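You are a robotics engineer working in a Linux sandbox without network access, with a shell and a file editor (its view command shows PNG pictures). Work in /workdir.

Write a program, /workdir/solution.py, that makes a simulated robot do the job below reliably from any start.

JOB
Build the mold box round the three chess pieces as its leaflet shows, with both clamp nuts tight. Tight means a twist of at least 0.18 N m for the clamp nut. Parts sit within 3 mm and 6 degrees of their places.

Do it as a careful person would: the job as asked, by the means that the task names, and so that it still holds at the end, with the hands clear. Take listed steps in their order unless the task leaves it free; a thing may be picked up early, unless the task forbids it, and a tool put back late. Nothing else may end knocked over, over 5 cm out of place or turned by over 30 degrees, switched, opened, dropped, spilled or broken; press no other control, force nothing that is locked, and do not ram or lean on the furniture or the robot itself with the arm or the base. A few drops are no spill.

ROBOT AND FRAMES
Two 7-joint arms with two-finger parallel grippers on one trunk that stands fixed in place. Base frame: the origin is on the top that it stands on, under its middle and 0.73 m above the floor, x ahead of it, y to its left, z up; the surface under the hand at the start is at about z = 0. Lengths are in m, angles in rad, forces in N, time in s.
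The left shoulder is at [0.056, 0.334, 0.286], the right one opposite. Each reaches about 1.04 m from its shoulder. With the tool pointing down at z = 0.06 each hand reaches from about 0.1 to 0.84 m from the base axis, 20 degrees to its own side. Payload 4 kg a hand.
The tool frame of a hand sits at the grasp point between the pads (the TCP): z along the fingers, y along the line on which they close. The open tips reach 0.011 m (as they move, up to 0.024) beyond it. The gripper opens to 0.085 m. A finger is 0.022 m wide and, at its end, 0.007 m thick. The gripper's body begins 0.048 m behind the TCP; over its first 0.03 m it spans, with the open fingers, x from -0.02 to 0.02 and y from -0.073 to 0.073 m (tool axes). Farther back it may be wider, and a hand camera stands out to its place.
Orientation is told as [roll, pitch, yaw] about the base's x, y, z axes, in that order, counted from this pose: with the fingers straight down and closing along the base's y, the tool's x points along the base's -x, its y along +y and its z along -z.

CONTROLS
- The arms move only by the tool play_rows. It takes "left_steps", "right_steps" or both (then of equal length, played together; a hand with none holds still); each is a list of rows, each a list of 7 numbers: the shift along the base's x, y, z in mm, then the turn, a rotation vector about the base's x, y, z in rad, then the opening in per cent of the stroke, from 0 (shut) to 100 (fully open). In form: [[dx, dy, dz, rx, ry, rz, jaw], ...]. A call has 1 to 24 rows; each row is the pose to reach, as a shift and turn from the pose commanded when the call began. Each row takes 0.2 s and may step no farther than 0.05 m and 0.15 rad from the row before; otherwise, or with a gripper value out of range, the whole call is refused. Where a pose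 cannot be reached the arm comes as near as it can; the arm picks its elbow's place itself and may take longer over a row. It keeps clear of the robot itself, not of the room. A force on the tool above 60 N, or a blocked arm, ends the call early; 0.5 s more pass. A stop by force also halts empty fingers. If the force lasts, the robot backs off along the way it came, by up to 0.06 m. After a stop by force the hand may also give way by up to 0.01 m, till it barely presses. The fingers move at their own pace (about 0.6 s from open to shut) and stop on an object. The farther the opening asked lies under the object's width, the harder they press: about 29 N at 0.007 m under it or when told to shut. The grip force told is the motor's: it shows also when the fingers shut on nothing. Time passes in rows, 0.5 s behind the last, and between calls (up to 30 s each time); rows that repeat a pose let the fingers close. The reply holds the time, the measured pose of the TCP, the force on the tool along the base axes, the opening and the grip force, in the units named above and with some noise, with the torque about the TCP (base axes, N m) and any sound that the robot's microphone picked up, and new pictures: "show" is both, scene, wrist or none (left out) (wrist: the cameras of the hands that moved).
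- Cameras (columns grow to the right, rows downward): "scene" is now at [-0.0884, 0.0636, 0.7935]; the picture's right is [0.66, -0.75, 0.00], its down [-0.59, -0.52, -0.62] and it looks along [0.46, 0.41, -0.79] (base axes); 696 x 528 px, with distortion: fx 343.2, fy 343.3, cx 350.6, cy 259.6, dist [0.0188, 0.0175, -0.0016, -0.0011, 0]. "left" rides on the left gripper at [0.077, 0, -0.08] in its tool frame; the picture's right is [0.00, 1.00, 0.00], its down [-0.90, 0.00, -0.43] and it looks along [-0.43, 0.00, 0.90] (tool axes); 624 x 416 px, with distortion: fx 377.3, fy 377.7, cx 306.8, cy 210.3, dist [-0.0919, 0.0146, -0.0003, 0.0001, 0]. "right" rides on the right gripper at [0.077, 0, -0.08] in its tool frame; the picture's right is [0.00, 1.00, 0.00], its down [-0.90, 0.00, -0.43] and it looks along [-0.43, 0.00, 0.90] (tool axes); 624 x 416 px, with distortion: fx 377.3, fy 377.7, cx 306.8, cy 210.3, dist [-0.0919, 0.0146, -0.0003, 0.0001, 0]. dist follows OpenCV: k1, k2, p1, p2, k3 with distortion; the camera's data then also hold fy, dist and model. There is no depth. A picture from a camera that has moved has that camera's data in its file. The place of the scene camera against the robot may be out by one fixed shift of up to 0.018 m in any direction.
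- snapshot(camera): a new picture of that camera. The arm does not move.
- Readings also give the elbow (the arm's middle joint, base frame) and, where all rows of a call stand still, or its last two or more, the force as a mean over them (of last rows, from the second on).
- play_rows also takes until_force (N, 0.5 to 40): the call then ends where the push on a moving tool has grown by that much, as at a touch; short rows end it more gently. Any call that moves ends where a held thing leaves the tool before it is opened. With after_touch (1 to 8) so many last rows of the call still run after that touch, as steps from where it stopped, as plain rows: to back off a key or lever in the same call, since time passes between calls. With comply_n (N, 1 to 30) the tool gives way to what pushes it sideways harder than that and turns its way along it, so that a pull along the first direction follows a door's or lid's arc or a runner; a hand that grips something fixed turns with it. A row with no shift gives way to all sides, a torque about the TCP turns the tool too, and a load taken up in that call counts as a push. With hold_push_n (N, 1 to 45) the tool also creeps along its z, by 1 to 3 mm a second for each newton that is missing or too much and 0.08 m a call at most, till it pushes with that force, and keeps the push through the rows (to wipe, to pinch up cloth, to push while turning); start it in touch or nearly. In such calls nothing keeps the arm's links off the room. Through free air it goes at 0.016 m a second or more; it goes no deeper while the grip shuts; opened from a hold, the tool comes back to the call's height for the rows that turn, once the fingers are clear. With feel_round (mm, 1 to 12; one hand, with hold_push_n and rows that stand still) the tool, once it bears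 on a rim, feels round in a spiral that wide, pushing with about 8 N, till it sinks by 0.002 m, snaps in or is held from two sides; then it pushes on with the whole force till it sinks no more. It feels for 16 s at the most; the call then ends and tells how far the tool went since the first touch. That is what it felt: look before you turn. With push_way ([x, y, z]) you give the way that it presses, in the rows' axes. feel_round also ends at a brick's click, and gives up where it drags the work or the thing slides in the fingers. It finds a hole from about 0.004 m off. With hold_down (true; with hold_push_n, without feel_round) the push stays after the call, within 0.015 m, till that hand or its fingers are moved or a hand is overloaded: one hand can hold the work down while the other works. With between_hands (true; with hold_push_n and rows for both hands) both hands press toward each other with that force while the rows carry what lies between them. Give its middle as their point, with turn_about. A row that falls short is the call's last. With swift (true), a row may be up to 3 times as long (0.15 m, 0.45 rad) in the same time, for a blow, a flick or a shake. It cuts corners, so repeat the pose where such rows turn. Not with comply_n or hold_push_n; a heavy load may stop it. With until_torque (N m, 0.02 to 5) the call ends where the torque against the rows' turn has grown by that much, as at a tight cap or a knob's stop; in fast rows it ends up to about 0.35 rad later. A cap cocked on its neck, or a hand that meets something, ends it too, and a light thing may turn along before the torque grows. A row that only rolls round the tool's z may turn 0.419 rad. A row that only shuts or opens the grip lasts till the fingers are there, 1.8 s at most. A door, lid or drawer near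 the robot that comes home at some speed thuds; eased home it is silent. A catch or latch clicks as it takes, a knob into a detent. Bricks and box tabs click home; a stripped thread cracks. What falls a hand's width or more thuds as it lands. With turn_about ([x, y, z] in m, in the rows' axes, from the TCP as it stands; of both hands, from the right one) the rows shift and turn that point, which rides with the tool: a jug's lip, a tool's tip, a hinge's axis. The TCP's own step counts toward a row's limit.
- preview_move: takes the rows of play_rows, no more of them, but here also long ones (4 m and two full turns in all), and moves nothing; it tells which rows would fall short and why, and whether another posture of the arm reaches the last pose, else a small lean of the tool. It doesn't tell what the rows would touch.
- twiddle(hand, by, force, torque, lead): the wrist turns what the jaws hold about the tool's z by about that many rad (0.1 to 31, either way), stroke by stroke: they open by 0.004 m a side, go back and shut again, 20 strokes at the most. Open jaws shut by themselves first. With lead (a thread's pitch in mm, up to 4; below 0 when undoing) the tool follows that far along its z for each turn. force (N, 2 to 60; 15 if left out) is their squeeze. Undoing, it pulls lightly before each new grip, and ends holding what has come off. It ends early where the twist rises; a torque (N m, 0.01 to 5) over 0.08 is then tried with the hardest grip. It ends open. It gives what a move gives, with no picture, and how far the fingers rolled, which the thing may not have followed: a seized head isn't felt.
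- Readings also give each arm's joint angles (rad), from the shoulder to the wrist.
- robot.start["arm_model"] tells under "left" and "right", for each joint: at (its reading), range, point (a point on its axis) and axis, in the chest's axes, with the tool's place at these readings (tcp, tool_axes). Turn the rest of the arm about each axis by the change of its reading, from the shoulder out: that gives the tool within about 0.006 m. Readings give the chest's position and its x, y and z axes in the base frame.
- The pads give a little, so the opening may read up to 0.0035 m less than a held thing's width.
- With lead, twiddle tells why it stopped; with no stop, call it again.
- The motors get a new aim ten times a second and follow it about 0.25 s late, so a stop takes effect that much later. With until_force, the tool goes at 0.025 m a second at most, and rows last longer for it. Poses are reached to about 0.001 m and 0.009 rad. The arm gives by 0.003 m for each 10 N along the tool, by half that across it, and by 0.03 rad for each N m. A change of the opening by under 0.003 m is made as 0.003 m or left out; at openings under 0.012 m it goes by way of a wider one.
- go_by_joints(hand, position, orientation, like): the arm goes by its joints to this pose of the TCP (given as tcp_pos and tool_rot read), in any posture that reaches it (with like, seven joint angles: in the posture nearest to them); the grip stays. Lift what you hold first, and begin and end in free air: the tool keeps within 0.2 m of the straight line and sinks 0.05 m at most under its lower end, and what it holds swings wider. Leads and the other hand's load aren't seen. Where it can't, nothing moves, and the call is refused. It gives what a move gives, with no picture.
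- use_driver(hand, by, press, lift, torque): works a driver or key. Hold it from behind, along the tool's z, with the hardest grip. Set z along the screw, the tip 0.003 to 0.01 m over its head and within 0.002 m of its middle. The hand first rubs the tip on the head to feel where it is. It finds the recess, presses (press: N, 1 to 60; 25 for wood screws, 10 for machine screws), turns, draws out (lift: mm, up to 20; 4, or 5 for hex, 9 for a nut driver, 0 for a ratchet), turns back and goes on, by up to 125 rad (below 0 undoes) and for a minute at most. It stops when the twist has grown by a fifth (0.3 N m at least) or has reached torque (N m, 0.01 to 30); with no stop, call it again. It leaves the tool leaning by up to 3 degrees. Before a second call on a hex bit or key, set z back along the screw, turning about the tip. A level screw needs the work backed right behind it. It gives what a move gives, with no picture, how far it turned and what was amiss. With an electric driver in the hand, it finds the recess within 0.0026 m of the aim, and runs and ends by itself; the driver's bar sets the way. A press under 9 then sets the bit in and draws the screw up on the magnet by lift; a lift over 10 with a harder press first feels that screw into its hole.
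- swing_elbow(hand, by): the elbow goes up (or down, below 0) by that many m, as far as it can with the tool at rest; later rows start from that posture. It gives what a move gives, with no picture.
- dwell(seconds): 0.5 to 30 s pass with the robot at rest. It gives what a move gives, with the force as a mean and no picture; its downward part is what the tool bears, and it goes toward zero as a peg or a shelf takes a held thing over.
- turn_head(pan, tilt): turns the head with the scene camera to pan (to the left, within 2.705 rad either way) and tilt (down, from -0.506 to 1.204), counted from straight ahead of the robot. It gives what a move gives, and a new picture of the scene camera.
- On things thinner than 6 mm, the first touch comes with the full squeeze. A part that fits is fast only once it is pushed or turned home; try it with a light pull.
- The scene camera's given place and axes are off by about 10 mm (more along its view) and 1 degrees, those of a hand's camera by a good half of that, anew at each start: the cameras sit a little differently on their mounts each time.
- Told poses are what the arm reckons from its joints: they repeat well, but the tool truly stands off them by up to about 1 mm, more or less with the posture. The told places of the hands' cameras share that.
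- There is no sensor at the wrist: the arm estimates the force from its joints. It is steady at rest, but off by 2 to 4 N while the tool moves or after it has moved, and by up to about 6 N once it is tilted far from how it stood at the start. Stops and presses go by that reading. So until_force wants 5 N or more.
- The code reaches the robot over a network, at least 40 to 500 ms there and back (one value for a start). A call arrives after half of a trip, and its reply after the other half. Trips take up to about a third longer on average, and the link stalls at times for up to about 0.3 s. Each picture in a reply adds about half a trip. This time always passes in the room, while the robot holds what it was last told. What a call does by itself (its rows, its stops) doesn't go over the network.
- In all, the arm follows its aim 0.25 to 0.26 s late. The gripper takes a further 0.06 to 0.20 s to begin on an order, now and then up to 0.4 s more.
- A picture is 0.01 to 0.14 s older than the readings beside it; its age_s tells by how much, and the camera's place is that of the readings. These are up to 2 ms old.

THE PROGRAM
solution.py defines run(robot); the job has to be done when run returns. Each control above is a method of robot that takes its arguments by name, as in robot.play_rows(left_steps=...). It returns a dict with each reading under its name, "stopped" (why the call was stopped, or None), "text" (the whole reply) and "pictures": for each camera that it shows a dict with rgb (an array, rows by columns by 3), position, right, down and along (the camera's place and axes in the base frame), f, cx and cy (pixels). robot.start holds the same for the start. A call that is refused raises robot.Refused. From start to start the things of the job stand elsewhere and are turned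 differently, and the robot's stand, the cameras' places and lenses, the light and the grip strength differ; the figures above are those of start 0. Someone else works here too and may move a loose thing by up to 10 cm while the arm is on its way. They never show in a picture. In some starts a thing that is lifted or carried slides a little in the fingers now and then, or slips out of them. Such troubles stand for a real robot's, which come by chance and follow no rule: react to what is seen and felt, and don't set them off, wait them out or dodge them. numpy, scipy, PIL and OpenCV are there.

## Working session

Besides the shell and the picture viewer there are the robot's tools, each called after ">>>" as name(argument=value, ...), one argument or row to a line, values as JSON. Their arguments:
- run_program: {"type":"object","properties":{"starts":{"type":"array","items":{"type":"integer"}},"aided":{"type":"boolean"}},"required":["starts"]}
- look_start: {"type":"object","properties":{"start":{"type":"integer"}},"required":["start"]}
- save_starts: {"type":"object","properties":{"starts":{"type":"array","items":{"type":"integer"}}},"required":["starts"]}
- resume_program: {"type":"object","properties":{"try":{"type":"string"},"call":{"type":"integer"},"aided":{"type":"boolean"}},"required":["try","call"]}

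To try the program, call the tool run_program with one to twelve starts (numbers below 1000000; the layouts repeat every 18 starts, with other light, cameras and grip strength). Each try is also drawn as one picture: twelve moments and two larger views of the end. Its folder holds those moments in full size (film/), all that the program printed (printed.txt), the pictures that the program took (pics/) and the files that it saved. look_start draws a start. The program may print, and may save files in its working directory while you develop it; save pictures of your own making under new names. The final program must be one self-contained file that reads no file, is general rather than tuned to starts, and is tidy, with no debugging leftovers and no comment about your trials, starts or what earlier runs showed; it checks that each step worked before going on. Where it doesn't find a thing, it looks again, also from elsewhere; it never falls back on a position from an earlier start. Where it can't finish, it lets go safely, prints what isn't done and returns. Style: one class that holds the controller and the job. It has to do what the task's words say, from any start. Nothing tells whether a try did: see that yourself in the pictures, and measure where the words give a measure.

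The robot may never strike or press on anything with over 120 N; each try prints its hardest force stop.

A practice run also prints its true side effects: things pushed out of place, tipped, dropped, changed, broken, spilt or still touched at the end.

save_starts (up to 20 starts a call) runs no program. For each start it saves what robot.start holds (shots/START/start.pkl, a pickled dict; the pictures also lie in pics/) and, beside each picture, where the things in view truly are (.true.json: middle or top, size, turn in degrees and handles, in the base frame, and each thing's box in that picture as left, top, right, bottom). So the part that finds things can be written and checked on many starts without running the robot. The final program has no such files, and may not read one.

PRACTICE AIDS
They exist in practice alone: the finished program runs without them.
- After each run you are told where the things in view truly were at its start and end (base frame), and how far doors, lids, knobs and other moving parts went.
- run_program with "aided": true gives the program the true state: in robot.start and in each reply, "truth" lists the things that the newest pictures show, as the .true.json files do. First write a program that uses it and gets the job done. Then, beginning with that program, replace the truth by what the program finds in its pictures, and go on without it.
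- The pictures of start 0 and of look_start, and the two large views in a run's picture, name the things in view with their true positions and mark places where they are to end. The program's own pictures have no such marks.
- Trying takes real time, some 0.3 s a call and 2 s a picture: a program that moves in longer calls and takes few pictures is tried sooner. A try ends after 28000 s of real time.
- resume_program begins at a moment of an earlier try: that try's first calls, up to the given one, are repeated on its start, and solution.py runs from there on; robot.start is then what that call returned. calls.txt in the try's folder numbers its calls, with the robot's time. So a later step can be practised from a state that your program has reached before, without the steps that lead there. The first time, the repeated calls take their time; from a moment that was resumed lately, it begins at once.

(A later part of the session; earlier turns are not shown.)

View /workdir/start0/pics/000_scene.png

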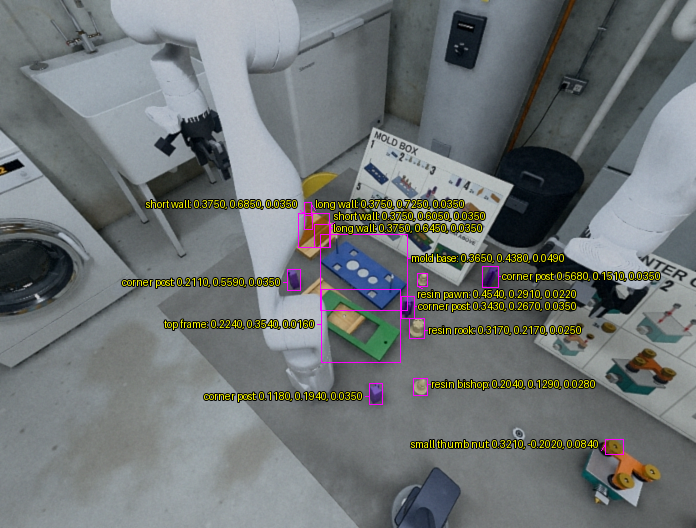

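```bash
cd /workdir && cat dev/lib.py dev/lay.py dev/build.sh dev/sheet.py && cd dev && python lay.py | head -150
```

```text
import glob,json,pickle,sys,time
sys.path.insert(0,'/workdir/dev')
exec(''.join(open(f).read() for f in sorted(glob.glob('/workdir/src/*.py'))))
from sheet import sheet
np.set_printoptions(precision=4,suppress=True,linewidth=200)
def load_pic(path):
    p=json.load(open(path[:-4]+'.json')); p['rgb']=cv2.imread(path)[...,::-1].copy(); return p
def draw(view,bodies,others=(),scale=2,crop=False,size=400):
    os_=[outline(view,m,p,list(others)) for m,p in bodies]
    px=np.vstack([o.pixels for o in os_]+[np.zeros((0,2))])
    im=np.clip(view.rgb[...,::-1],0,255).astype('u1')
    if crop and len(px):
        c=(px.max(0)+px.min(0))/2; s=max(40,np.ptp(px,axis=0).max()*0.6); scale=size/2/s
        im=cv2.warpAffine(im,np.array([[scale,0,size/2-c[0]*scale],[0,scale,size/2-c[1]*scale]]),(size,size),flags=cv2.INTER_CUBIC); px=(px-c)*scale+size/2
    else:
        im=cv2.resize(im,None,fx=scale,fy=scale,interpolation=cv2.INTER_CUBIC); px=(px+0.5)*scale-0.5
    for p in px: cv2.circle(im,tuple(np.round(p).astype(int)),1 if scale>1.3 else 0,(0,0,255),-1)
    return im
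def show(pose): return f'{np.round(pose[:3,3]*1000,1)} {np.round(np.degrees(Rotation.from_matrix(pose[:3,:3]).as_euler("xyz")),1)}'
import json,pickle,glob
for s in range(18):
    d=pickle.load(open(f'shots/{s}/start.pkl','rb'))
    th={}
    for c in ['scene','left','right']:
        j=json.load(open(f'shots/{s}/pics/000_{c}.true.json'))
        for t in j['things']:
            th.setdefault((t['name'],tuple(t['centre'])),[t,''])[1]+=c[0]
    print('---',s,d['left_tcp_pos'],d['right_tcp_pos'],d['chest position'],d['head pan, tilt'],d['pictures']['left']['f'],d['pictures']['left']['rgb'].shape)
    for k in sorted(th):
        t,c=th[k]
        if s<1: print(t)
        else: print('  ',t['name'],t['centre'][:2],t['yaw'],t['tilt'] or '',c, end=';')
    print()
#!/bin/bash
cd /workdir; cat src/*.py > solution.py; for h in "$@"; do cat dev/$h >> solution.py; done; python3 -c "import ast;ast.parse(open('solution.py').read())"
import cv2,numpy as np,sys
def sheet(files,out,cols=3,scale=1.0,labels=None):
    ims=[cv2.imread(f) if isinstance(f,str) else f for f in files]
    h=max(i.shape[0] for i in ims);w=max(i.shape[1] for i in ims)
    rows=(len(ims)+cols-1)//cols
    S=np.zeros((rows*h,cols*w,3),np.uint8)
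    for k,i in enumerate(ims):
        i=i.copy()
        lab=labels[k] if labels else (files[k][-28:] if isinstance(files[k],str) else str(k))
        cv2.putText(i,lab,(3,14),0,0.5,(0,0,0),3);cv2.putText(i,lab,(3,14),0,0.5,(0,255,255),1)
        S[k//cols*h:k//cols*h+i.shape[0],k%cols*w:k%cols*w+i.shape[1]]=i
    if scale!=1:S=cv2.resize(S,None,fx=scale,fy=scale,interpolation=cv2.INTER_AREA if scale<1 else cv2.INTER_CUBIC)
    cv2.imwrite(out,S)
if __name__=='__main__':
    sheet(sys.argv[4:],sys.argv[1],int(sys.argv[2]),float(sys.argv[3]))Traceback (most recent call last):
  File "/workdir/dev/lay.py", line 3, in <module>
    d=pickle.load(open(f'shots/{s}/start.pkl','rb'))
                  ~~~~^^^^^^^^^^^^^^^^^^^^^^^^^^^^^
FileNotFoundError: [Errno 2] No such file or directory: 'shots/0/start.pkl'
```

```bash
cd /workdir && cat solution.py && cat runs/004_start7/calls.txt | head -50 && ls runs/004_start7 runs/004_start7/pics
```

```text
import numpy as np, cv2, pickle, json
from scipy.spatial.transform import Rotation as Rot
R0=np.diag([-1.,1,-1])
def rpy(r,p,y): return Rot.from_euler('xyz',[r,p,y]).as_matrix()@R0
class X:
    def __init__(s,robot):
        s.r=robot; s.last=robot.start; s.n=0
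        s.cmd={h:s.pose(h) for h in('left','right')}
        s.jaw={'left':100,'right':100}
    def pose(s,h):
        return np.array(s.last[h+'_tcp_pos'],float), rpy(*s.last[h+'_tool_rot'])
    def move(s,h,p=None,R=None,jaw=None,step=0.04,rstep=0.13,show=None,hold=0,**kw):
        p0,Rc=s.cmd[h]
        p=p0 if p is None else np.array(p,float); R=Rc if R is None else R
        if jaw is not None: s.jaw[h]=jaw
        rv=Rot.from_matrix(R@Rc.T).as_rotvec()
        n=int(max(1,np.ceil(np.linalg.norm(p-p0)/step),np.ceil(np.linalg.norm(rv)/rstep)))
        done=0
        while done<n:
            k=min(n-done,24-hold)
            rows=[list((p-p0)*1000*i/n)+list(rv*i/n)+[s.jaw[h]] for i in range(1,k+1)]
            done+=k
            if done==n: rows+=[rows[-1]]*hold
            a=dict(kw); a[h+'_steps']=[[float(v) for v in r] for r in rows]
            if show and done==n: a['show']=show
            s.last=s.r.play_rows(**a)
            if s.last['stopped']:
                print('STOP',s.last['text']); s.cmd[h]=s.pose(h); return s.last
        s.cmd[h]=(p,R)
        q,Q=s.pose(h)
        print(h,'at',q,'err mm',np.round((q-p)*1000,1),'rot',np.round(Rot.from_matrix(Q@R.T).as_rotvec(),3),'J',s.last[h+'_joint angles'],'w',s.last[h+'_gripper_width'],'F',s.last[h+'_ft_force'])
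        return s.last
    def aim(s,h,target,dist,yaw=0,pitch=0,roll=0,v=0.0):
        R=Rot.from_euler('z',yaw).as_matrix()@rpy(roll,pitch,0)
        al=R@np.array([-0.43,0,0.903]); dn=R@np.array([-0.903,0,-0.43])
        c=np.array(target)-dist*(al+v*dn)
        p=c-R@np.array([0.077,0,-0.08])
        return s.move(h,p,R,show='wrist',hold=1)
    def truth(s,name):
        return [t for t in s.r.start['truth'] if t['name']==name]
def run(robot):
    x=X(robot)
    log=[]
    def shot(h,*a,**k):
        r=x.aim(h,*a,**k); log.append(r)
    for rows in ([[0,0,-100,0,0,0,100],[-200,80,-200,0,0,0,100],[0,0,0,0,0,0,100]],
                 [[0,0,0,0,0,-2.0,100],[0,0,0,0,0,-4,100]],[[0,0,0,0,0,2.0,100],[0,0,0,0,0,4,100],[0,0,0,0,0,5.5,100]],[[0,-400,0,0,0,0,100]],[[0,0,-50,0,0,0,100]]):
        r=robot.preview_move(left_steps=rows); print('PREVIEW',{k:v for k,v in r.items() if k!='pictures'})
    x.move('right',[0.35,-0.55,0.35])
    B=np.array([0.378,0.015,0.012]); a=np.radians(-10)
    u=np.array([-np.sin(a),np.cos(a),0]); w=np.array([np.cos(a),np.sin(a),0])
    for yaw in (0,1.5,3.0):
        shot('left',B,0.27,pitch=0.2,yaw=yaw+a,v=-0.1)
    shot('left',B,0.3,pitch=-0.1,yaw=2.0+a,v=-0.1)
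    shot('left',B+0.07*u,0.215,pitch=0.3,yaw=0.8+a,v=-0.15)
    shot('left',B+0.06*u+0.03*w,0.16,pitch=0.1,yaw=a,v=-0.2)
    x.move('left',[0.35,0.015,0.2])
    shot('left',B,0.15,pitch=0.0,yaw=a,v=-0.2)
    shot('left',B,0.17,pitch=-0.55,yaw=a,v=-0.2)
    x.move('left',[0.35,0.015,0.2])
    shot('left',B-0.1*u+[0,0,0.08],0.12,pitch=-0.1,yaw=a,v=-0.2)
    shot('left',B-0.1*u+[0,0,0.06],0.14,pitch=-0.8,yaw=a,v=-0.1)
    x.move('left',[0.35,-0.05,0.2],rpy(0,0,0))
    P=np.array([0.305,-0.14,0.069])
    shot('left',P,0.125,pitch=0.3,yaw=0.,v=-0.2)
    shot('left',P,0.13,pitch=0.0,yaw=1.2,v=-0.2)
    shot('left',P-[0,0,0.03],0.15,pitch=-0.5,yaw=0.9,v=-0.1)
    x.move('left',[0.3,-0.12,0.2])
    shot('left',[0.155,-0.151,0.025],0.15,pitch=-0.6,yaw=-1.0,v=-0.1)
    shot('left',[0.155,-0.151,0.025],0.16,pitch=0,yaw=-1.0,v=-0.1)
    x.move('left',[0.3,-0.12,0.2])
    shot('left',[0.356,-0.145,0.025],0.15,pitch=-0.5,yaw=-1.0,v=-0.1)
    x.move('left',[0.35,-0.2,0.2])
    shot('left',[0.418,-0.313,0.025],0.15,pitch=-0.6,yaw=-1.0,v=-0.1)
    x.move('left',[0.3,-0.12,0.2],rpy(0,0,0))
    shot('left',[0.23,0.03,0.02],0.26,pitch=0.3,yaw=0,v=-0.1)
    shot('left',[0.23,0.03,0.02],0.26,pitch=0.1,yaw=-1.3,v=-0.1)
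    shot('left',[0.23,-0.07,0.02],0.15,pitch=0.1,yaw=-1.3,v=-0.1)
    x.move('left',[0.3,-0.05,0.2])
    shot('left',[0.23,-0.02,0.02],0.17,pitch=-0.5,yaw=2.0,v=-0.1)
    x.move('left',[0.4,0.2,0.2],rpy(0,0,0))
    shot('left',[0.375,0.225,0.05],0.16,pitch=0.1,yaw=0,v=-0.2)
    shot('left',[0.375,0.225,0.05],0.17,pitch=-0.3,yaw=1.3,v=-0.2)
    r=robot.go_by_joints(hand='left',position=[0.4,0.1,0.25],orientation=[0,0,0]); print('GBJ',r['text'])
    x.last=r; x.cmd['left']=x.pose('left')
    x.move('right',[0.3,-0.3,0.35])
    shot('right',[0.4,0.1,0.31],0.33,pitch=-0.9,yaw=1.57)
    x.move('left',R=rpy(0,0,1.57),jaw=10,hold=3)
    r=robot.snapshot(camera='right');log.append(r); print(r['text'])
    r=robot.snapshot(camera='left');log.append(r)
    pickle.dump(log,open('geo.pkl','wb'))
1 0.1 s preview_move
2 0.2 s preview_move
3 0.2 s preview_move
4 0.3 s preview_move
5 0.4 s preview_move
6 4.4 s play_rows
7 6.6 s play_rows
8 9.8 s play_rows
9 13.1 s play_rows
10 15.7 s play_rows
11 18.5 s play_rows
12 20.8 s play_rows
13 22.4 s play_rows
14 24.0 s play_rows
15 26.0 s play_rows
16 27.2 s play_rows
17 29.0 s play_rows
18 31.2 s play_rows
19 33.4 s play_rows
20 35.1 s play_rows
21 37.9 s play_rows
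22 39.8 s play_rows
23 41.0 s play_rows
24 44.8 s play_rows
25 47.6 s play_rows
26 49.4 s play_rows
27 51.4 s play_rows
28 52.9 s play_rows
29 54.7 s play_rows
30 57.1 s play_rows
31 58.7 s play_rows
32 61.7 s play_rows
33 63.5 s play_rows
34 65.1 s play_rows
35 67.2 s play_rows
36 68.0 s play_rows
37 68.8 s play_rows
38 69.6 s play_rows
39 72.6 s play_rows
40 75.2 s go_by_joints
41 77.9 s play_rows
42 81.5 s play_rows
43 85.3 s play_rows
44 85.4 s snapshot
45 85.6 s snapshot
runs/004_start7:
calls.txt
film
film.png
geo.pkl
pics
printed.txt
solution.py

runs/004_start7/pics:
000_left.json
000_left.png
000_right.json
000_right.png
000_scene.json
000_scene.png
007_left.json
007_left.png
009_left.json
009_left.png
010_left.json
010_left.png
012_left.json
012_left.png
013_left.json
013_left.png
015_left.json
015_left.png
017_left.json
017_left.png
019_left.json
019_left.png
021_left.json
021_left.png
022_left.json
022_left.png
025_left.json
025_left.png
026_left.json
026_left.png
028_left.json
028_left.png
030_left.json
030_left.png
032_left.json
032_left.png
034_left.json
034_left.png
037_left.json
037_left.png
040_left.json
040_left.png
041_left.json
041_left.png
042_left.json
042_left.png
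046_left.json
046_left.png
049_left.json
049_left.png
050_left.json
050_left.png
054_right.json
054_right.png
057_right.json
057_right.png
058_left.json
058_left.png
```

```bash
cd /workdir && python dev/lay.py | cut -c1-1500 | head -70; python -c "import matplotlib; print(matplotlib.__version__)"
```

```text
--- 0 [0.2093, 0.7815, 0.2986] [0.3761, 0.011, 0.3216] [0.0001, -0.0001, 0.2857] [0.726, 0.904] 377.3 (416, 624, 3)
{'name': 'clamp nut', 'centre': [0.137, 0.569, 0.007], 'size': [0.026, 0.026, 0.014], 'yaw': 85.0, 'tilt': 0, 'foot_top_z': [0.0, 0.014]}
{'name': 'clamp nut', 'centre': [0.348, 0.78, 0.007], 'size': [0.026, 0.026, 0.014], 'yaw': 126.0, 'tilt': 0, 'foot_top_z': [0.0, 0.014]}
{'name': 'corner post', 'centre': [0.118, 0.194, 0.035], 'size': [0.02, 0.02, 0.069], 'yaw': -22.0, 'tilt': 0, 'foot_top_z': [0.0, 0.069], 'box': [369, 383, 382, 404]}
{'name': 'corner post', 'centre': [0.211, 0.559, 0.035], 'size': [0.02, 0.02, 0.069], 'yaw': 72.0, 'tilt': 0, 'foot_top_z': [0.0, 0.069], 'box': [287, 269, 300, 290]}
{'name': 'corner post', 'centre': [0.343, 0.267, 0.035], 'size': [0.02, 0.02, 0.069], 'yaw': 174.0, 'tilt': 0, 'foot_top_z': [0.0, 0.069], 'box': [401, 296, 414, 318]}
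{'name': 'corner post', 'centre': [0.568, 0.151, 0.035], 'size': [0.02, 0.02, 0.069], 'yaw': -161.0, 'tilt': 0, 'foot_top_z': [0.0, 0.069], 'box': [482, 266, 498, 287]}
{'name': 'long wall', 'centre': [0.375, 0.645, 0.035], 'size': [0.125, 0.005, 0.062], 'yaw': 0.0, 'tilt': 0, 'foot_top_z': [0.004, 0.066], 'box': [298, 213, 329, 247]}
{'name': 'long wall', 'centre': [0.375, 0.725, 0.035], 'size': [0.125, 0.005, 0.062], 'yaw': 0.0, 'tilt': 0, 'foot_top_z': [0.004, 0.066], 'box': [304, 202, 311, 215]}
{'name': 'mold base', 'centre': [0.365, 0.438, 0.049], 'size': [0.236, 0.108, 0.097], 'yaw': -92.0, 'tilt': 0, 'foot_top_z': [0.0, 0.097], 'box': [320, 234, 407, 310]}
{'name': 'resin bishop', 'centre': [0.204, 0.129, 0.028], 'size': [0.031, 0.031, 0.055], 'yaw': -50.0, 'tilt': 0, 'foot_top_z': [0.0, 0.055], 'box': [413, 378, 427, 395]}
{'name': 'resin pawn', 'centre': [0.454, 0.291, 0.022], 'size': [0.026, 0.026, 0.045], 'yaw': -94.0, 'tilt': 0, 'foot_top_z': [0.0, 0.045], 'box': [417, 273, 427, 286]}
{'name': 'resin rook', 'centre': [0.317, 0.217, 0.025], 'size': [0.036, 0.036, 0.049], 'yaw': -173.0, 'tilt': 0, 'foot_top_z': [0.0, 0.049], 'box': [409, 318, 424, 338]}
{'name': 'short wall', 'centre': [0.375, 0.605, 0.035], 'size': [0.061, 0.005, 0.062], 'yaw': 0.0, 'tilt': 0, 'foot_top_z': [0.004, 0.066], 'box': [314, 224, 330, 247]}
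{'name': 'short wall', 'centre': [0.375, 0.685, 0.035], 'size': [0.061, 0.005, 0.062], 'yaw': 0.0, 'tilt': 0, 'foot_top_z': [0.004, 0.066], 'box': [304, 213, 312, 229]}
{'name': 'small thumb nut', 'centre': [0.321, -0.202, 0.084], 'size': [0.022, 0.022, 0.014], 'yaw': -90.0, 'tilt': 0, 'foot_top_z': [0.077, 0.091], 'box': [605, 439, 623, 454]}
{'name': 'top frame', 'centre': [0.224, 0.354, 0.016], 'size': [0.232, 0.096, 0.008], 'yaw': -85.0, 'tilt': 4, 'foot_top_z': [0.003, 0.029], 'box': [321, 289, 400, 362]}

--- 1 [0.3558, 0.5154, 0.3429] [0.3745, 0.0347, 0.3077] [0.0001, -0.0001, 0.2859] [0.644, 1.08] 377.3 (416, 624, 3)
   clamp nut [0.144, 0.358] -180.0  slr;   corner post [0.101, 0.225] 89.0  slr;   corner post [0.22, 0.238] -94.0  slr;   corner post [0.411, 0.182] 76.0  slr;   corner post [0.454, 0.501] -99.0  slr;   cracked grey wheel [0.26, -0.08] -90.0  slr;   long wall [0.375, 0.645] 0.0  slr;   long wall [0.375, 0.725] 0.0  slr;   mold base [0.37, 0.43] -90.0  slr;   resin bishop [0.268, 0.287] 178.0  slr;   resin pawn [0.582, 0.168] 27.0  slr;   resin rook [0.275, 0.191] -145.0  slr;   short wall [0.375, 0.605] 0.0  slr;   short wall [0.375, 0.685] 0.0  slr;   small thumb nut [0.321, -0.202] -90.0  slr;   top frame [0.232, 0.446] -90.0  slr;
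--- 2 [0.4412, 0.4454, 0.3157] [0.3764, 0.0063, 0.3702] [0.0, 0.0001, 0.2857] [0.291, 1.147] 377.3 (416, 624, 3)
   clamp nut [0.212, 0.29] -160.0  slr;   clamp nut [0.361, 0.221] -129.0  slr;   corner post [0.139, 0.163] 119.0  slr;   corner post [0.273, -0.048] 110.0  slr;   corner post [0.414, -0.15] -19.0  slr;   corner post [0.592, -0.175] -37.0  slr;   leaflet [0.577, 0.104] -86.0  slr;   long wall [0.375, 0.345] 0.0  slr;   long wall [0.375, 0.425] 0.0  slr;   mold base [0.386, 0.055] -85.0  slr;   resin bishop [0.081, 0.051] -127.0  slr;   resin pawn [0.208, -0.18] 164.0  slr;   resin rook [0.113, -0.13] -29.0  slr;   short wall [0.375, 0.305] 0.0  slr;   short wall [0.375, 0.385] 0.0  slr;   top frame [0.23, 0.13] -90.0  slr;
--- 3 [0.0679, 0.8053, 0.2972] [0.3761, 0.0149, 0.292] [-0.0, 0.0001, 0.2857] [0.702, 1.068] 377.3 (416, 624, 3)
   clamp nut [0.075, 0.684] -97.0  slr;   clamp nut [0.126, 0.689] -17.0  slr;   corner post [0.149, 0.317] 170.0  slr;   corner post [0.209, 0.21] -155.0  slr;   corner post [0.216, 0.278] -18.0  slr;   corner post [0.379, 0.2] 121.0  slr;   long wall [0.325, 0.695] 0.0  slr;   long wall [0.325, 0.775] 0.0  slr;   mold base [0.32, 0.48] -90.0  slr;   resin bishop [0.304, 0.273] 173.0  slr;   resin pawn [0.413, 0.442] 102.0  slr;   resin rook [0.391, 0.312] -74.0  slr;   short wall [0.325, 0.655] 0.0  slr;   short wall [0.325, 0.735] 0.0  slr;   small thumb nut [0.271, -0.152] -90.0  slr;   top frame [0.18, 0.48] -90.0  slr;
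--- 4 [0.0626, 0.677, 0.3397] [0.3751, 0.0246, 0.3372] [0.0, 0.0, 0.2857] [1.005, 1.025] 377.3 (416, 624, 3)
   clamp nut [0.091, 0.598] 137.0  slr;   clamp nut [0.138, 0.822] -147.0  slr;   corner post [0.129, 0.435] 177.0  slr;   corner post [0.188, 0.348] 1.0  slr;   corner post [0.349, 0.331] 101.0  slr;   corner post [0.357, 0.399] 46.0  slr;   long wall [0.325, 0.795] 0.0  slr;   long wall [0.325, 0.875] 0.0  slr;   mold base [0.322, 0.574] -78.0  slr;   resin bishop [0.42, 0.373] -156.0  slr;   resin pawn [0.413, 0.275] -173.0  slr;   resin rook [0.274, 0.333] -89.0  slr;   short wall [0.325, 0.755] 0.0  slr;   short wall [0.325, 0.835] 0.0  slr;   small thumb nut [0.271, -0.052] -90.0  slr;   top frame [0.18, 0.58] -90.0  slr;
--- 5 [0.4416, 0.1284, 0.3057] [0.4091, -0.2101, 0.3522] [-0.0, 0.0, 0.2858] [0.354, 1.028] 377.3 (416, 624, 3)
   clamp nut [0.185, 0.326] 1.0  slr;   clamp nut [0.213, 0.243] 29.0  slr;   corner post [0.251, -0.147] 60.0  slr;   corner post [0.259, -0.105] 97.0  slr;   corner post [0.279, -0.209] -24.0  slr;   corner post [0.49, -0.201] -134.0  slr;   leaflet [0.582, 0.063] -94.0  slr;   long wall [0.375, 0.245] 0.0  slr;   long wall [0.375, 0.325] 0.0  slr;   mold base [0.373, 0.052] -105.0  slr;   resin bishop [0.359, -0.188] -122.0  slr;   resin pawn [0.232, -0.243] -52.0  slr;   resin rook [0.437, -0.29] 94.0  slr;   short wall [0.375, 0.205] 0.0  slr;   short wall [0.375, 0.285] 0.0  slr;   top frame [0.184, 0.054] -97.0 11 slr;
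--- 6 [0.3817, 0.4975, 0.3391] [0.3762, -0.004, 0.298] [-0.0, -0.0, 0.2858] [0.356, 1.072] 377.3 (416, 624, 3)
   clamp nut [0.124, 0.238] -155.0  slr;   corner post [0.242, -0.129] -116.0  slr;   corner post [0.272, -0.063] 61.0  slr;   corner post [0.33, -0.148] 115.0  slr;   corner post [0.449, 0.264] -106.0  slr;   leaflet [0.592, 0.098] -87.0  slr;   long wall [0.375, 0.345] 0.0  slr;   long wall [0.375, 0.425] 0.0  slr;   mold base [0.357, 0.089] -89.0  slr;   resin bishop [0.356, -0.09] 82.0  slr;   resin pawn [0.214, -0.032] -136.0  slr;   resin rook [0.429, -0.234] 100.0  slr;   short wall [0.375, 0.305] 0.0  slr;   short wall [0.375, 0.385] 0.0  slr;   top frame [0.225, 0.13] -93.0  slr;
--- 7 [0.4063, 0.2146, 0.3158] [0.4175, -0.1931, 0.3525] [-0.0001, -0.0, 0.2859] [0.155, 1.101] 377.3 (416, 624, 3)
   clamp nut [0.106, -0.015] -118.0  slr;   clamp nut [0.235, 0.293] 151.0  slr;   corner post [0.195, -0.235] -8.0  slr;   corner post [0.218, -0.114] 91.0  slr;   corner post [0.282, -0.24] 35.0  slr;   corner post [0.305, -0.14] -131.0  slr;   leaflet [0.593, 0.002] -88.0  slr;   long wall [0.375, 0.245] 0.0  slr;   long wall [0.375, 0.325] 0.0  slr;   mold base [0.378, 0.015] -100.0  slr;   resin bishop [0.418, -0.313] 27.0  slr;   resin pawn [0.356, -0.145] 154.0  slr;   resin rook [0.155, -0.151] 108.0  slr;   short wall [0.375, 0.205] 0.0  slr;   short wall [0.375, 0.285] 0.0  slr;   top frame [0.23, 0.03] -90.0  slr;
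--- 8 [0.4305, 0.1606, 0.3267] [0.4314, -0.1583, 0.2778] [-0.0001, -0.0, 0.2858] [0.106, 1.103] 377.3 (416, 624, 3)
   clamp nut [0.111, 0.079] -131.0  slr;   clamp nut [0.255, 0.287] 94.0  slr;   corner post [0.205, -0.192] 179.0  slr;   corner post [0.298, -0.166] 30.0  slr;   corner post [0.394, -0.224] -18.0  slr;   corner post [0.448, -0.182] -169.0  slr;   leaflet [0.599, 0.051] -88.0  slr;   long wall [0.375, 0.245] 0.0  slr;   long wall [0.375, 0.325] 0.0  slr;   mold base [0.388, 0.059] -70.0  slr;   resin bishop [0.456, -0.114] 176.0  slr;   resin pawn [0.322, -0.232] -4.0  slr;   resin rook [0.256, -0.231] -46.0  slr;   short wall [0.375, 0.205] 0.0  slr;   short wall [0.375, 0.285] 0.0  slr;   top frame [0.225, 0.011] -92.0  slr;
--- 9 [0.4049, 0.2178, 0.3182] [0.4368, -0.1438, 0.3249] [-0.0001, -0.0001, 0.2859] [-0.042, 1.124] 377.3 (416, 624, 3)
   clamp nut [0.236, 0.178] 16.0  slr;   clamp nut [0.326, 0.378] 133.0  slr;   corner post [0.099, -0.005] -63.0  slr;   corner post [0.278, -0.186] -22.0  slr;   corner post [0.454, -0.114] 26.0  slr;   corner post [0.456, 0.0] -162.0  slr;   leaflet [0.596, 0.028] -92.0  slr;   long wall [0.375, 0.245] 0.0  slr;   long wall [0.375, 0.325] 0.0  slr;   mold base [0.358, 0.035] -84.0  slr;   resin bishop [0.393, -0.304] -145.0  slr;   resin pawn [0.144, -0.258] -151.0  slr;   resin rook [0.46, -0.304] 4.0  slr;   short wall [0.375, 0.205] 0.0  slr;   short wall [0.375, 0.285] 0.0  slr;   top frame [0.23, 0.03] -90.0  slr;
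--- 10 [0.4234, 0.1781, 0.2889] [0.4899, -0.2357, 0.2869] [-0.0002, -0.0, 0.286] [-0.103, 1.126] 377.3 (416, 624, 3)
   clamp nut [0.129, 0.112] -2.0  slr;   clamp nut [0.133, 0.196] 38.0  slr;   corner post [0.109, -0.05] -135.0  slr;   corner post [0.113, -0.13] 167.0  slr;   corner post [0.24, -0.288] 50.0  slr;   corner post [0.465, -0.171] 170.0  slr;   leaflet [0.591, -0.038] -89.0  slr;   long wall [0.375, 0.245] 0.0  slr;   long wall [0.375, 0.325] 0.0  slr;   mold base [0.408, 0.05] -92.0  slr;   resin bishop [0.387, -0.153] -168.0  slr;   resin pawn [0.144, -0.204] 149.0  slr;   resin rook [0.309, -0.201] 29.0  slr;   short wall [0.375, 0.205] 0.0  slr;   short wall [0.375, 0.285] 0.0  slr;   top frame [0.259, 0.011] -87.0  slr;
--- 11 [0.4405, 0.1331, 0.3196] [0.4268, -0.1728, 0.3363] [-0.0, -0.0001, 0.2857] [-0.244, 1.201] 377.3 (416, 624, 3)
   clamp nut [0.08, 0.076] 145.0  slr;   clamp nut [0.46, -0.006] -59.0  slr;   corner post [0.063, -0.14] -164.0  slr;   corner post [0.136, -0.15] 46.0  slr;   corner post [0.437, -0.111] -97.0  slr;   corner post [0.446, -0.181] -89.0  slr;   leaflet [0.596, -0.013] -92.0  slr;   long wall [0.375, 0.245] 0.0  slr;   long wall [0.375, 0.325] 0.0  slr;   mold base [0.355, 0.031] -91.0  slr;   resin bishop [0.322, -0.183] 112.0  slr;   resin pawn [0.322, -0.285] -135.0  slr;   resin rook [0.217, -0.143] -64.0  slr;   short wall [0.375, 0.205] 0.0  slr;   short wall [0.375, 0.285] 0.0  slr;   top frame [0.23, 0.03] -90.0  slr;
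--- 12 [0.4869, 0.2416, 0.2748] [0.4913, -0.2321, 0.2967] [0.0001, 0.0, 0.2859] [0.291, 0.976] 377.3 (416, 624, 3)
   clamp nut [0.118, 0.078] 115.0  slr;   clamp nut [0.396, -0.11] 71.0  slr;   corner post [0.145, -0.01] 150.0  slr;   corner post [0.208, -0.185] 40.0  slr;   corner post [0.461, -0.191] -155.0  slr;   corner post [0.534, -0.232] 28.0  slr;   leaflet [0.592, 0.039] -90.0  slr;   long wall [0.375, 0.245] 0.0  slr;   long wall [0.375, 0.325] 0.0  slr;   mold base [0.367, 0.045] -94.0  slr;   resin bishop [0.255, -0.125] -83.0  slr;   resin pawn [0.588, -0.251] 90.0  slr;   resin rook [0.358, -0.168] 84.0  slr;   short wall [0.375, 0.205] 0.0  slr;   short wall [0.375, 0.285] 0.0  slr;   top frame [0.23, 0.03] -90.0  slr;
--- 13 [0.1707, 0.6622, 0.3471] [0.3752, 0.0284, 0.2521] [0.0, -0.0, 0.2858] [0.848, 0.937] 377.3 (416, 624, 3)
   clamp nut [0.174, 0.707] 125.0  slr;   clamp nut [0.183, 0.57] 106.0  slr;   corner post [0.045, 0.243] -178.0  slr;   corner post [0.092, 0.434] -74.0  slr;   corner post [0.127, 0.131] -110.0  slr;   corner post [0.342, 0.16] -158.0  slr;   cracked grey wheel [0.21, -0.13] -90.0  slr;   long wall [0.325, 0.595] 0.0  slr;   long wall [0.325, 0.675] 0.0  slr;   mold base [0.317, 0.357] -83.0  slr;   resin bishop [0.216, 0.122] -22.0  slr;   resin pawn [0.227, 0.062] -154.0  slr;   resin rook [0.279, 0.147] 0.0  slr;   short wall [0.325, 0.555] 0.0  slr;   short wall [0.325, 0.635] 0.0  slr;   top frame [0.18, 0.38] -90.0  slr;
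--- 14 [0.4174, 0.1934, 0.3593] [0.4301, -0.1634, 0.3345] [0.0, 0.0, 0.2857] [0.087, 1.121] 377.3 (416, 624, 3)
   clamp nut [0.118, 0.025] -74.0  slr;   clamp nut [0.223, 0.2] 115.0  slr;   corner post [0.179, -0.19] 68.0  slr;   corner post [0.229, -0.126] -102.0  slr;   corner post [0.24, -0.263] 64.0  slr;   corner post [0.392, -0.316] 118.0  slr;   leaflet [0.599, 0.042] -92.0  slr;   long wall [0.375, 0.245] 0.0  slr;   long wall [0.375, 0.325] 0.0  slr;   mold base [0.392, 0.016] -89.0  slr;   resin bishop [0.305, -0.231] -61.0  slr;   resin pawn [0.389, -0.14] 29.0  slr;   resin rook [0.118, -0.1] -96.0  slr;   short wall [0.375, 0.205] 0.0  slr;   short wall [0.375, 0.285] 0.0  slr;   top frame [0.23, 0.03] -90.0  slr;
--- 15 [0.4422, 0.1265, 0.2808] [0.4089, -0.2105, 0.3475] [0.0001, -0.0001, 0.2858] [-0.089, 1.023] 377.3 (416, 624, 3)
   clamp nut [0.487, -0.16] -112.0  slr;   clamp nut [0.632, 0.201] -87.0  slr;   corner post [0.137, -0.025] 81.0  slr;   corner post [0.214, 0.071] 89.0  slr;   corner post [0.218, -0.135] 86.0  slr;   corner post [0.531, 0.175] -96.0  slr;   leaflet [0.424, -0.295] 179.0  slr;   long wall [0.645, -0.075] -90.0  slr;   long wall [0.725, -0.075] -90.0  slr;   mold base [0.43, -0.07] -180.0  slr;   resin bishop [0.155, -0.286] -101.0  slr;   resin pawn [0.234, 0.012] -138.0  slr;   resin rook [0.296, 0.16] -38.0  slr;   short wall [0.605, -0.075] -90.0  slr;   short wall [0.685, -0.075] -90.0  slr;   top frame [0.447, 0.07] -179.0  slr;
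--- 16 [0.17, 0.6629, 0.3773] [0.3729, 0.0508, 0.2732] [-0.0, 0.0002, 0.2857] [0.62, 1.054] 377.3 (416, 624, 3)
   clamp nut [0.174, 0.719] 12.0  slr;   clamp nut [0.501, 0.757] -139.0  slr;   corner post [0.165, 0.316] -5.0  slr;   corner post [0.192, 0.194] 87.0  slr;   corner post [0.451, 0.352] 77.0  slr;   corner post [0.47, 0.2] -69.0  slr;   long wall [0.375, 0.695] 0.0  slr;   long wall [0.375, 0.775] 0.0  slr;   mold base [0.361, 0.462] -88.0  slr;   resin bishop [0.545, 0.209] -83.0  slr;   resin pawn [0.453, 0.414] -161.0  slr;   resin rook [0.314, 0.272] 145.0  slr;   short wall [0.375, 0.655] 0.0  slr;   short wall [0.375, 0.735] 0.0  slr;   small thumb nut [0.321, -0.152] -90.0  slr;   top frame [0.23, 0.48] -90.0  slr;
--- 17 [0.435, 0.452, 0.3237] [0.4525, -0.0806, 0.3613] [0.0, 0.0, 0.2857] [0.162, 1.084] 377.3 (416, 624, 3)
   clamp nut [0.078, 0.121] -84.0  slr;   clamp nut [0.202, 0.437] -3.0  slr;   corner post [0.107, -0.025] 144.0  slr;   corner post [0.316, -0.116] 77.0  slr;   corner post [0.448, -0.145] -175.0  slr;   corner post [0.596, -0.205] 50.0  slr;   leaflet [0.596, 0.192] -92.0  slr;   long wall [0.375, 0.345] 0.0  slr;   long wall [0.375, 0.425] 0.0  slr;   mold base [0.387, 0.096] -85.0  slr;   resin bishop [0.386, -0.108] -60.0  slr;   resin pawn [0.238, -0.059] 149.0  slr;   resin rook [0.636, -0.073] -149.0  slr;   short wall [0.375, 0.305] 0.0  slr;   short wall [0.375, 0.385] 0.0  slr;   top frame [0.24, 0.11] -90.0  slr;Traceback (most recent call last):
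  File "<string>", line 1, in <module>
    import matplotlib; print(matplotlib.__version__)
    ^^^^^^^^^^^^^^^^^
ModuleNotFoundError: No module named 'matplotlib'
```

```bash
cd /workdir && cat runs/003_start7/printed.txt | cut -c1-1500 | head -80
```

```text
<class 'list'> [{'name': 'mold base', 'centre': [0.378, 0.015, 0.049], 'size': [0.236, 0.108, 0.097], 'yaw': -100.0, 'tilt': 0, 'foot_top_z': [0.0, 0.097]}, {'name': 'resin rook', 'centre': [0.155, -0.151, 0.025], 'size': [0.036, 0.036, 0.049], 'yaw': 108.0, 'tilt': 0, 'foot_top_z': [0.0, 0.049]}, {'name': 'resin bishop', 'centre': [0.418, -0.313, 0.028], 'size': [0.031, 0.031, 0.055], 'yaw': 27.0, 'tilt': 0, 'foot_top_z': [0.0, 0.055]}, {'name': 'resin pawn', 'centre': [0.356, -0.145, 0.022], 'size': [0.026, 0.026, 0.045], 'yaw': 154.0, 'tilt': 0, 'foot_top_z': [0.0, 0.045]}, {'name': 'corner post', 'centre
right at [ 0.3505 -0.4487  0.3499] err mm [ 0.5  1.3 -0.1] rot [0. 0. 0.] J [-1.6, 0.457, -1.742, 1.688, 0.45, 1.539, 2.964] w 0.0852 F [0.6, 0.9, -1.6]
left at [0.5552 0.1017 0.2904] err mm [ 0.2 -0.3 -0. ] rot [ 0.    -0.002  0.   ] J [-0.145, 0.564, -1.133, 1.599, 0.96, 1.126, 1.927] w 0.0852 F [-0.5, 1.5, -0.6]
left at [0.5109 0.1016 0.2281] err mm [-0.1 -0.4  0.1] rot [-0.001 -0.001  0.003] J [-0.145, 0.663, -1.15, 1.642, 0.88, 1.161, 1.922] w 0.0852 F [1.0, 0.9, 0.2]
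left at [0.5547 0.0022 0.29  ] err mm [-0.3  0.2 -0.4] rot [-0.004 -0.     0.   ] J [0.171, 0.667, -1.033, 1.393, 1.011, 1.253, 1.827] w 0.0852 F [-0.5, 1.3, -0.3]
left at [0.5106 0.0023 0.2278] err mm [-0.4  0.3 -0.2] rot [-0.002  0.001  0.002] J [0.15, 0.757, -1.07, 1.435, 0.916, 1.269, 1.82] w 0.0852 F [0.6, -0.5, 0.8]
left at [ 0.5545 -0.0976  0.2903] err mm [-0.5  0.4 -0.1] rot [-0.002 -0.     0.001] J [0.463, 0.801, -0.942, 1.091, 1.058, 1.391, 1.824] w 0.0852 F [1.2, 1.6, -0.3]
left at [ 0.5106 -0.0975  0.2277] err mm [-0.4  0.5 -0.3] rot [ 0.    -0.001  0.   ] J [0.422, 0.881, -1.005, 1.14, 0.96, 1.398, 1.803] w 0.0852 F [0.0, 0.4, -0.2]
t: 12.4
left_tcp_pos: [0.5106, -0.0975, 0.2277]
left_tool_rot: [0.0, -0.251, 0.0]
left_ft_force: [0.0, 0.4, -0.2]
left_moment: [0.04, -0.21, -0.17]
left_gripper_width: 0.0852
left_grip_force: 0.1
left_joint angles: [0.422, 0.881, -1.005, 1.14, 0.96, 1.398, 1.803]
left_elbow: [0.3561, 0.2061, 0.5581]
right_tcp_pos: [0.3504, -0.4488, 0.3499]
right_tool_rot: [0.0, -0.002, -0.002]
right_ft_force: [0.5, 0.6, -1.6]
right_moment: [0.01, 0.07, 0.18]
right_gripper_width: 0.0852
right_grip_force: 0.0
right_joint angles: [-1.6, 0.459, -1.744, 1.688, 0.45, 1.539, 2.964]
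right_elbow: [0.042, -0.5098, 0.6659]
left joints allow a turn about the tool's z of: [1.396, -5.934]
chest position: [-0.0001, -0.0, 0.2859]
chest axes: [[1.0, 0.0, 0.0], [0.0, 1.0, 0.0], [0.0, 0.0, 1.0]]
head pan, tilt: [0.155, 1.101]
left at [0.3495 0.0156 0.2505] err mm [-0.5  0.6  0.5] rot [-0.005 -0.004  0.002] J [0.072, 0.644, -1.262, 1.62, 0.63, 1.342, 1.719] w 0.0852 F [1.4, 0.0, -0.5]
left at [0.4405 0.015  0.1863] err mm [ 0.1  0.  -0.7] rot [ 0.     0.001 -0.002] J [0.129, 1.079, -1.152, 1.079, 0.555, 1.693, 2.068] w 0.0852 F [0.2, 0.3, -1.0]
left at [0.3771 0.0651 0.1493] err mm [ 0.2  0.1 -0.3] rot [ 0.    -0.002  0.002] J [-0.024, 0.756, -1.168, 1.834, 0.787, 1.103, 1.702] w 0.0852 F [0.5, -0.8, 0.8]
left at [ 0.3766 -0.0352  0.1491] err mm [-0.3 -0.2 -0.5] rot [0. 0. 0.] J [0.26, 0.845, -1.082, 1.592, 0.789, 1.197, 1.634] w 0.0852 F [0.2, -0.3, -0.6]
left at [0.2187 0.0309 0.1857] err mm [ 0.   0.9 -0.3] rot [-0.002 -0.002  0.002] J [0.183, 0.553, -1.283, 2.005, 0.62, 1.054, 1.384] w 0.0852 F [0.9, 0.7, -0.8]
left at [0.3706 0.2605 0.1768] err mm [ 0.1  0.5 -0.2] rot [-0.002 -0.     0.002] J [-0.754, 0.696, -1.492, 2.075, 0.78, 1.141, 2.037] w 0.0852 F [0.1, 0.6, -0.6]
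left at [0.3728 0.2568 0.1771] err mm [0.2 0.6 0.1] rot [-0.001  0.003  0.004] J [-0.67, 0.487, -1.218, 2.066, 0.557, 0.976, 1.295] w 0.0852 F [-0.9, 1.9, 0.5]
left at [0.2587 0.3043 0.0999] err mm [13.3 -4.9  9.1] rot [-0.001  0.003  0.004] J [-0.859, 0.565, -1.346, 2.525, 0.925, 0.71, 0.902] w 0.0852 F [0.2, -0.1, -1.0]
left at [0.3631 0.3949 0.3086] err mm [13.1 -5.1  8.6] rot [-0.002  0.    -0.003] J [-1.19, 0.878, -2.023, 1.812, 0.778, 1.745, 2.283] w 0.0852 F [0.6, 0.5, -1.6]
right at [ 0.3501 -0.2004  0.2495] err mm [ 0.1 -0.4 -0.5] rot [ 0.001 -0.     0.   ] J [-0.654, 0.36, -1.37, 1.934, 0.384, 1.161, 2.278] w 0.0852 F [0.8, 0.5, -0.1]
right at [ 0.3243 -0.1397  0.1306] err mm [ 0.   0.3 -0.2] rot [-0.    -0.002 -0.002] J [-0.134, 0.534, -1.035, 2.133, 0.641, 0.824, 1.838] w 0.0852 F [-0.9, -1.5, 0.1]
right at [ 0.3581 -0.1399  0.1245] err mm [ 0.3  0.1 -0.4] rot [ 0.002 -0.    -0.003] J [-0.176, 0.901, -1.03, 1.702, 0.456, 1.283, 2.157] w 0.0852 F [2.4, 0.8, -1.0]
right at [ 0.3117 -0.1445  0.1302] err mm [0.1 0.5 0. ] rot [ 0.004 -0.001 -0.   ] J [0.492, 0.312, -0.684, 2.519, 1.403, 0.654, 0.731] w 0.0852 F [-0.5, -0.3, -1.0]
right at [ 0.3167 -0.1574  0.1301] err mm [-5.690e+01  1.556e+02 -1.000e-01] rot [-0.004  0.001  0.002] J [0.068, 0.586, -1.3, 2.529, 1.452, 1.047, 0.663] w 0.0852 F [-1.0, 0.6, -1.8]
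right at [ 0.3075 -0.1507  0.1304] err mm [143.4  70.6  16.9] rot [-0.661 -0.447 -0.167] J [0.017, 0.738, -1.497, 2.527, 1.428, 1.223, 0.625] w 0.0852 F [-1.3, 0.9, -1.8]
```

```bash
cd /workdir && python dev/sheet.py v/a.png 3 0.9 $(for s in 0 1 2 3 4 5 6 7 8; do echo shots/$s/pics/000_scene.png; done) && python dev/sheet.py v/b.png 3 0.9 $(for s in 9 10 11 12 13 14 15 16 17; do echo shots/$s/pics/000_scene.png; done); python -c "
import pickle
d=pickle.load(open('shots/0/start.pkl','rb'))
print(d['arm_model']['left']); print(d['text'][:1500])"
```

```text
{'at': [-0.83147, 0.45256, 0.67387, 1.383, -0.28082, 1.40237, -1.63869], 'range': [[-3.05433, 3.05433], [-2.19911, 2.19911], [-3.05433, 3.05433], [0.03491, 2.53073], [-3.05433, 3.05433], [-2.04204, 2.04204], [-3.05433, 3.05433]], 'point': [[0.06, 0.33, -0.1283], [0.056, 0.3336, 0.0], [0.1133, 0.4059, 0.1892], [0.1814, 0.4732, 0.3767], [0.2015, 0.6775, 0.34], [0.2088, 0.7816, 0.3222], [0.209, 0.7816, 0.1548]], 'axis': [[0.0, 0.0, -1.0], [-0.739, 0.6737, 0.0], [0.2946, 0.3231, 0.8993], [-0.9555, 0.1118, 0.2729], [0.0672, 0.9835, -0.1678], [-0.9977, 0.0681, -0.0004], [0.0003, -0.0002, -1.0]], 'slides': [False, False, False, False, False, False, False], 'tcp': [0.209, 0.7815, 0.0127], 'tool_axes': [[-1.0, 0.0001, -0.0003], [0.0001, 1.0, -0.0002], [0.0003, -0.0002, -1.0]]}
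t: 0.0
left_tcp_pos: [0.2093, 0.7815, 0.2986]
left_tool_rot: [0.0, 0.0, 0.0]
left_ft_force: [0.0, -0.1, -0.1]
left_moment: [0.01, 0.01, 0.01]
left_gripper_width: 0.0851
left_grip_force: 0.1
left_joint angles: [-0.831, 0.452, 0.674, 1.382, -0.281, 1.403, -1.639]
left_elbow: [0.1821, 0.473, 0.6618]
right_tcp_pos: [0.3761, 0.011, 0.3216]
right_tool_rot: [0.0, 0.0, -0.002]
right_ft_force: [-0.3, -0.3, 0.1]
right_moment: [0.05, -0.03, -0.01]
right_gripper_width: 0.0851
right_grip_force: 0.0
right_joint angles: [0.824, 0.375, 0.005, 1.344, -0.002, 1.424, 2.321]
right_elbow: [0.1689, -0.221, 0.677]
chest position: [0.0001, -0.0001, 0.2857]
chest axes: [[1.0, -0.0004, 0.0], [0.0004, 1.0, 0.0], [0.0, 0.0, 1.0]]
head pan, tilt: [0.726, 0.904]
```

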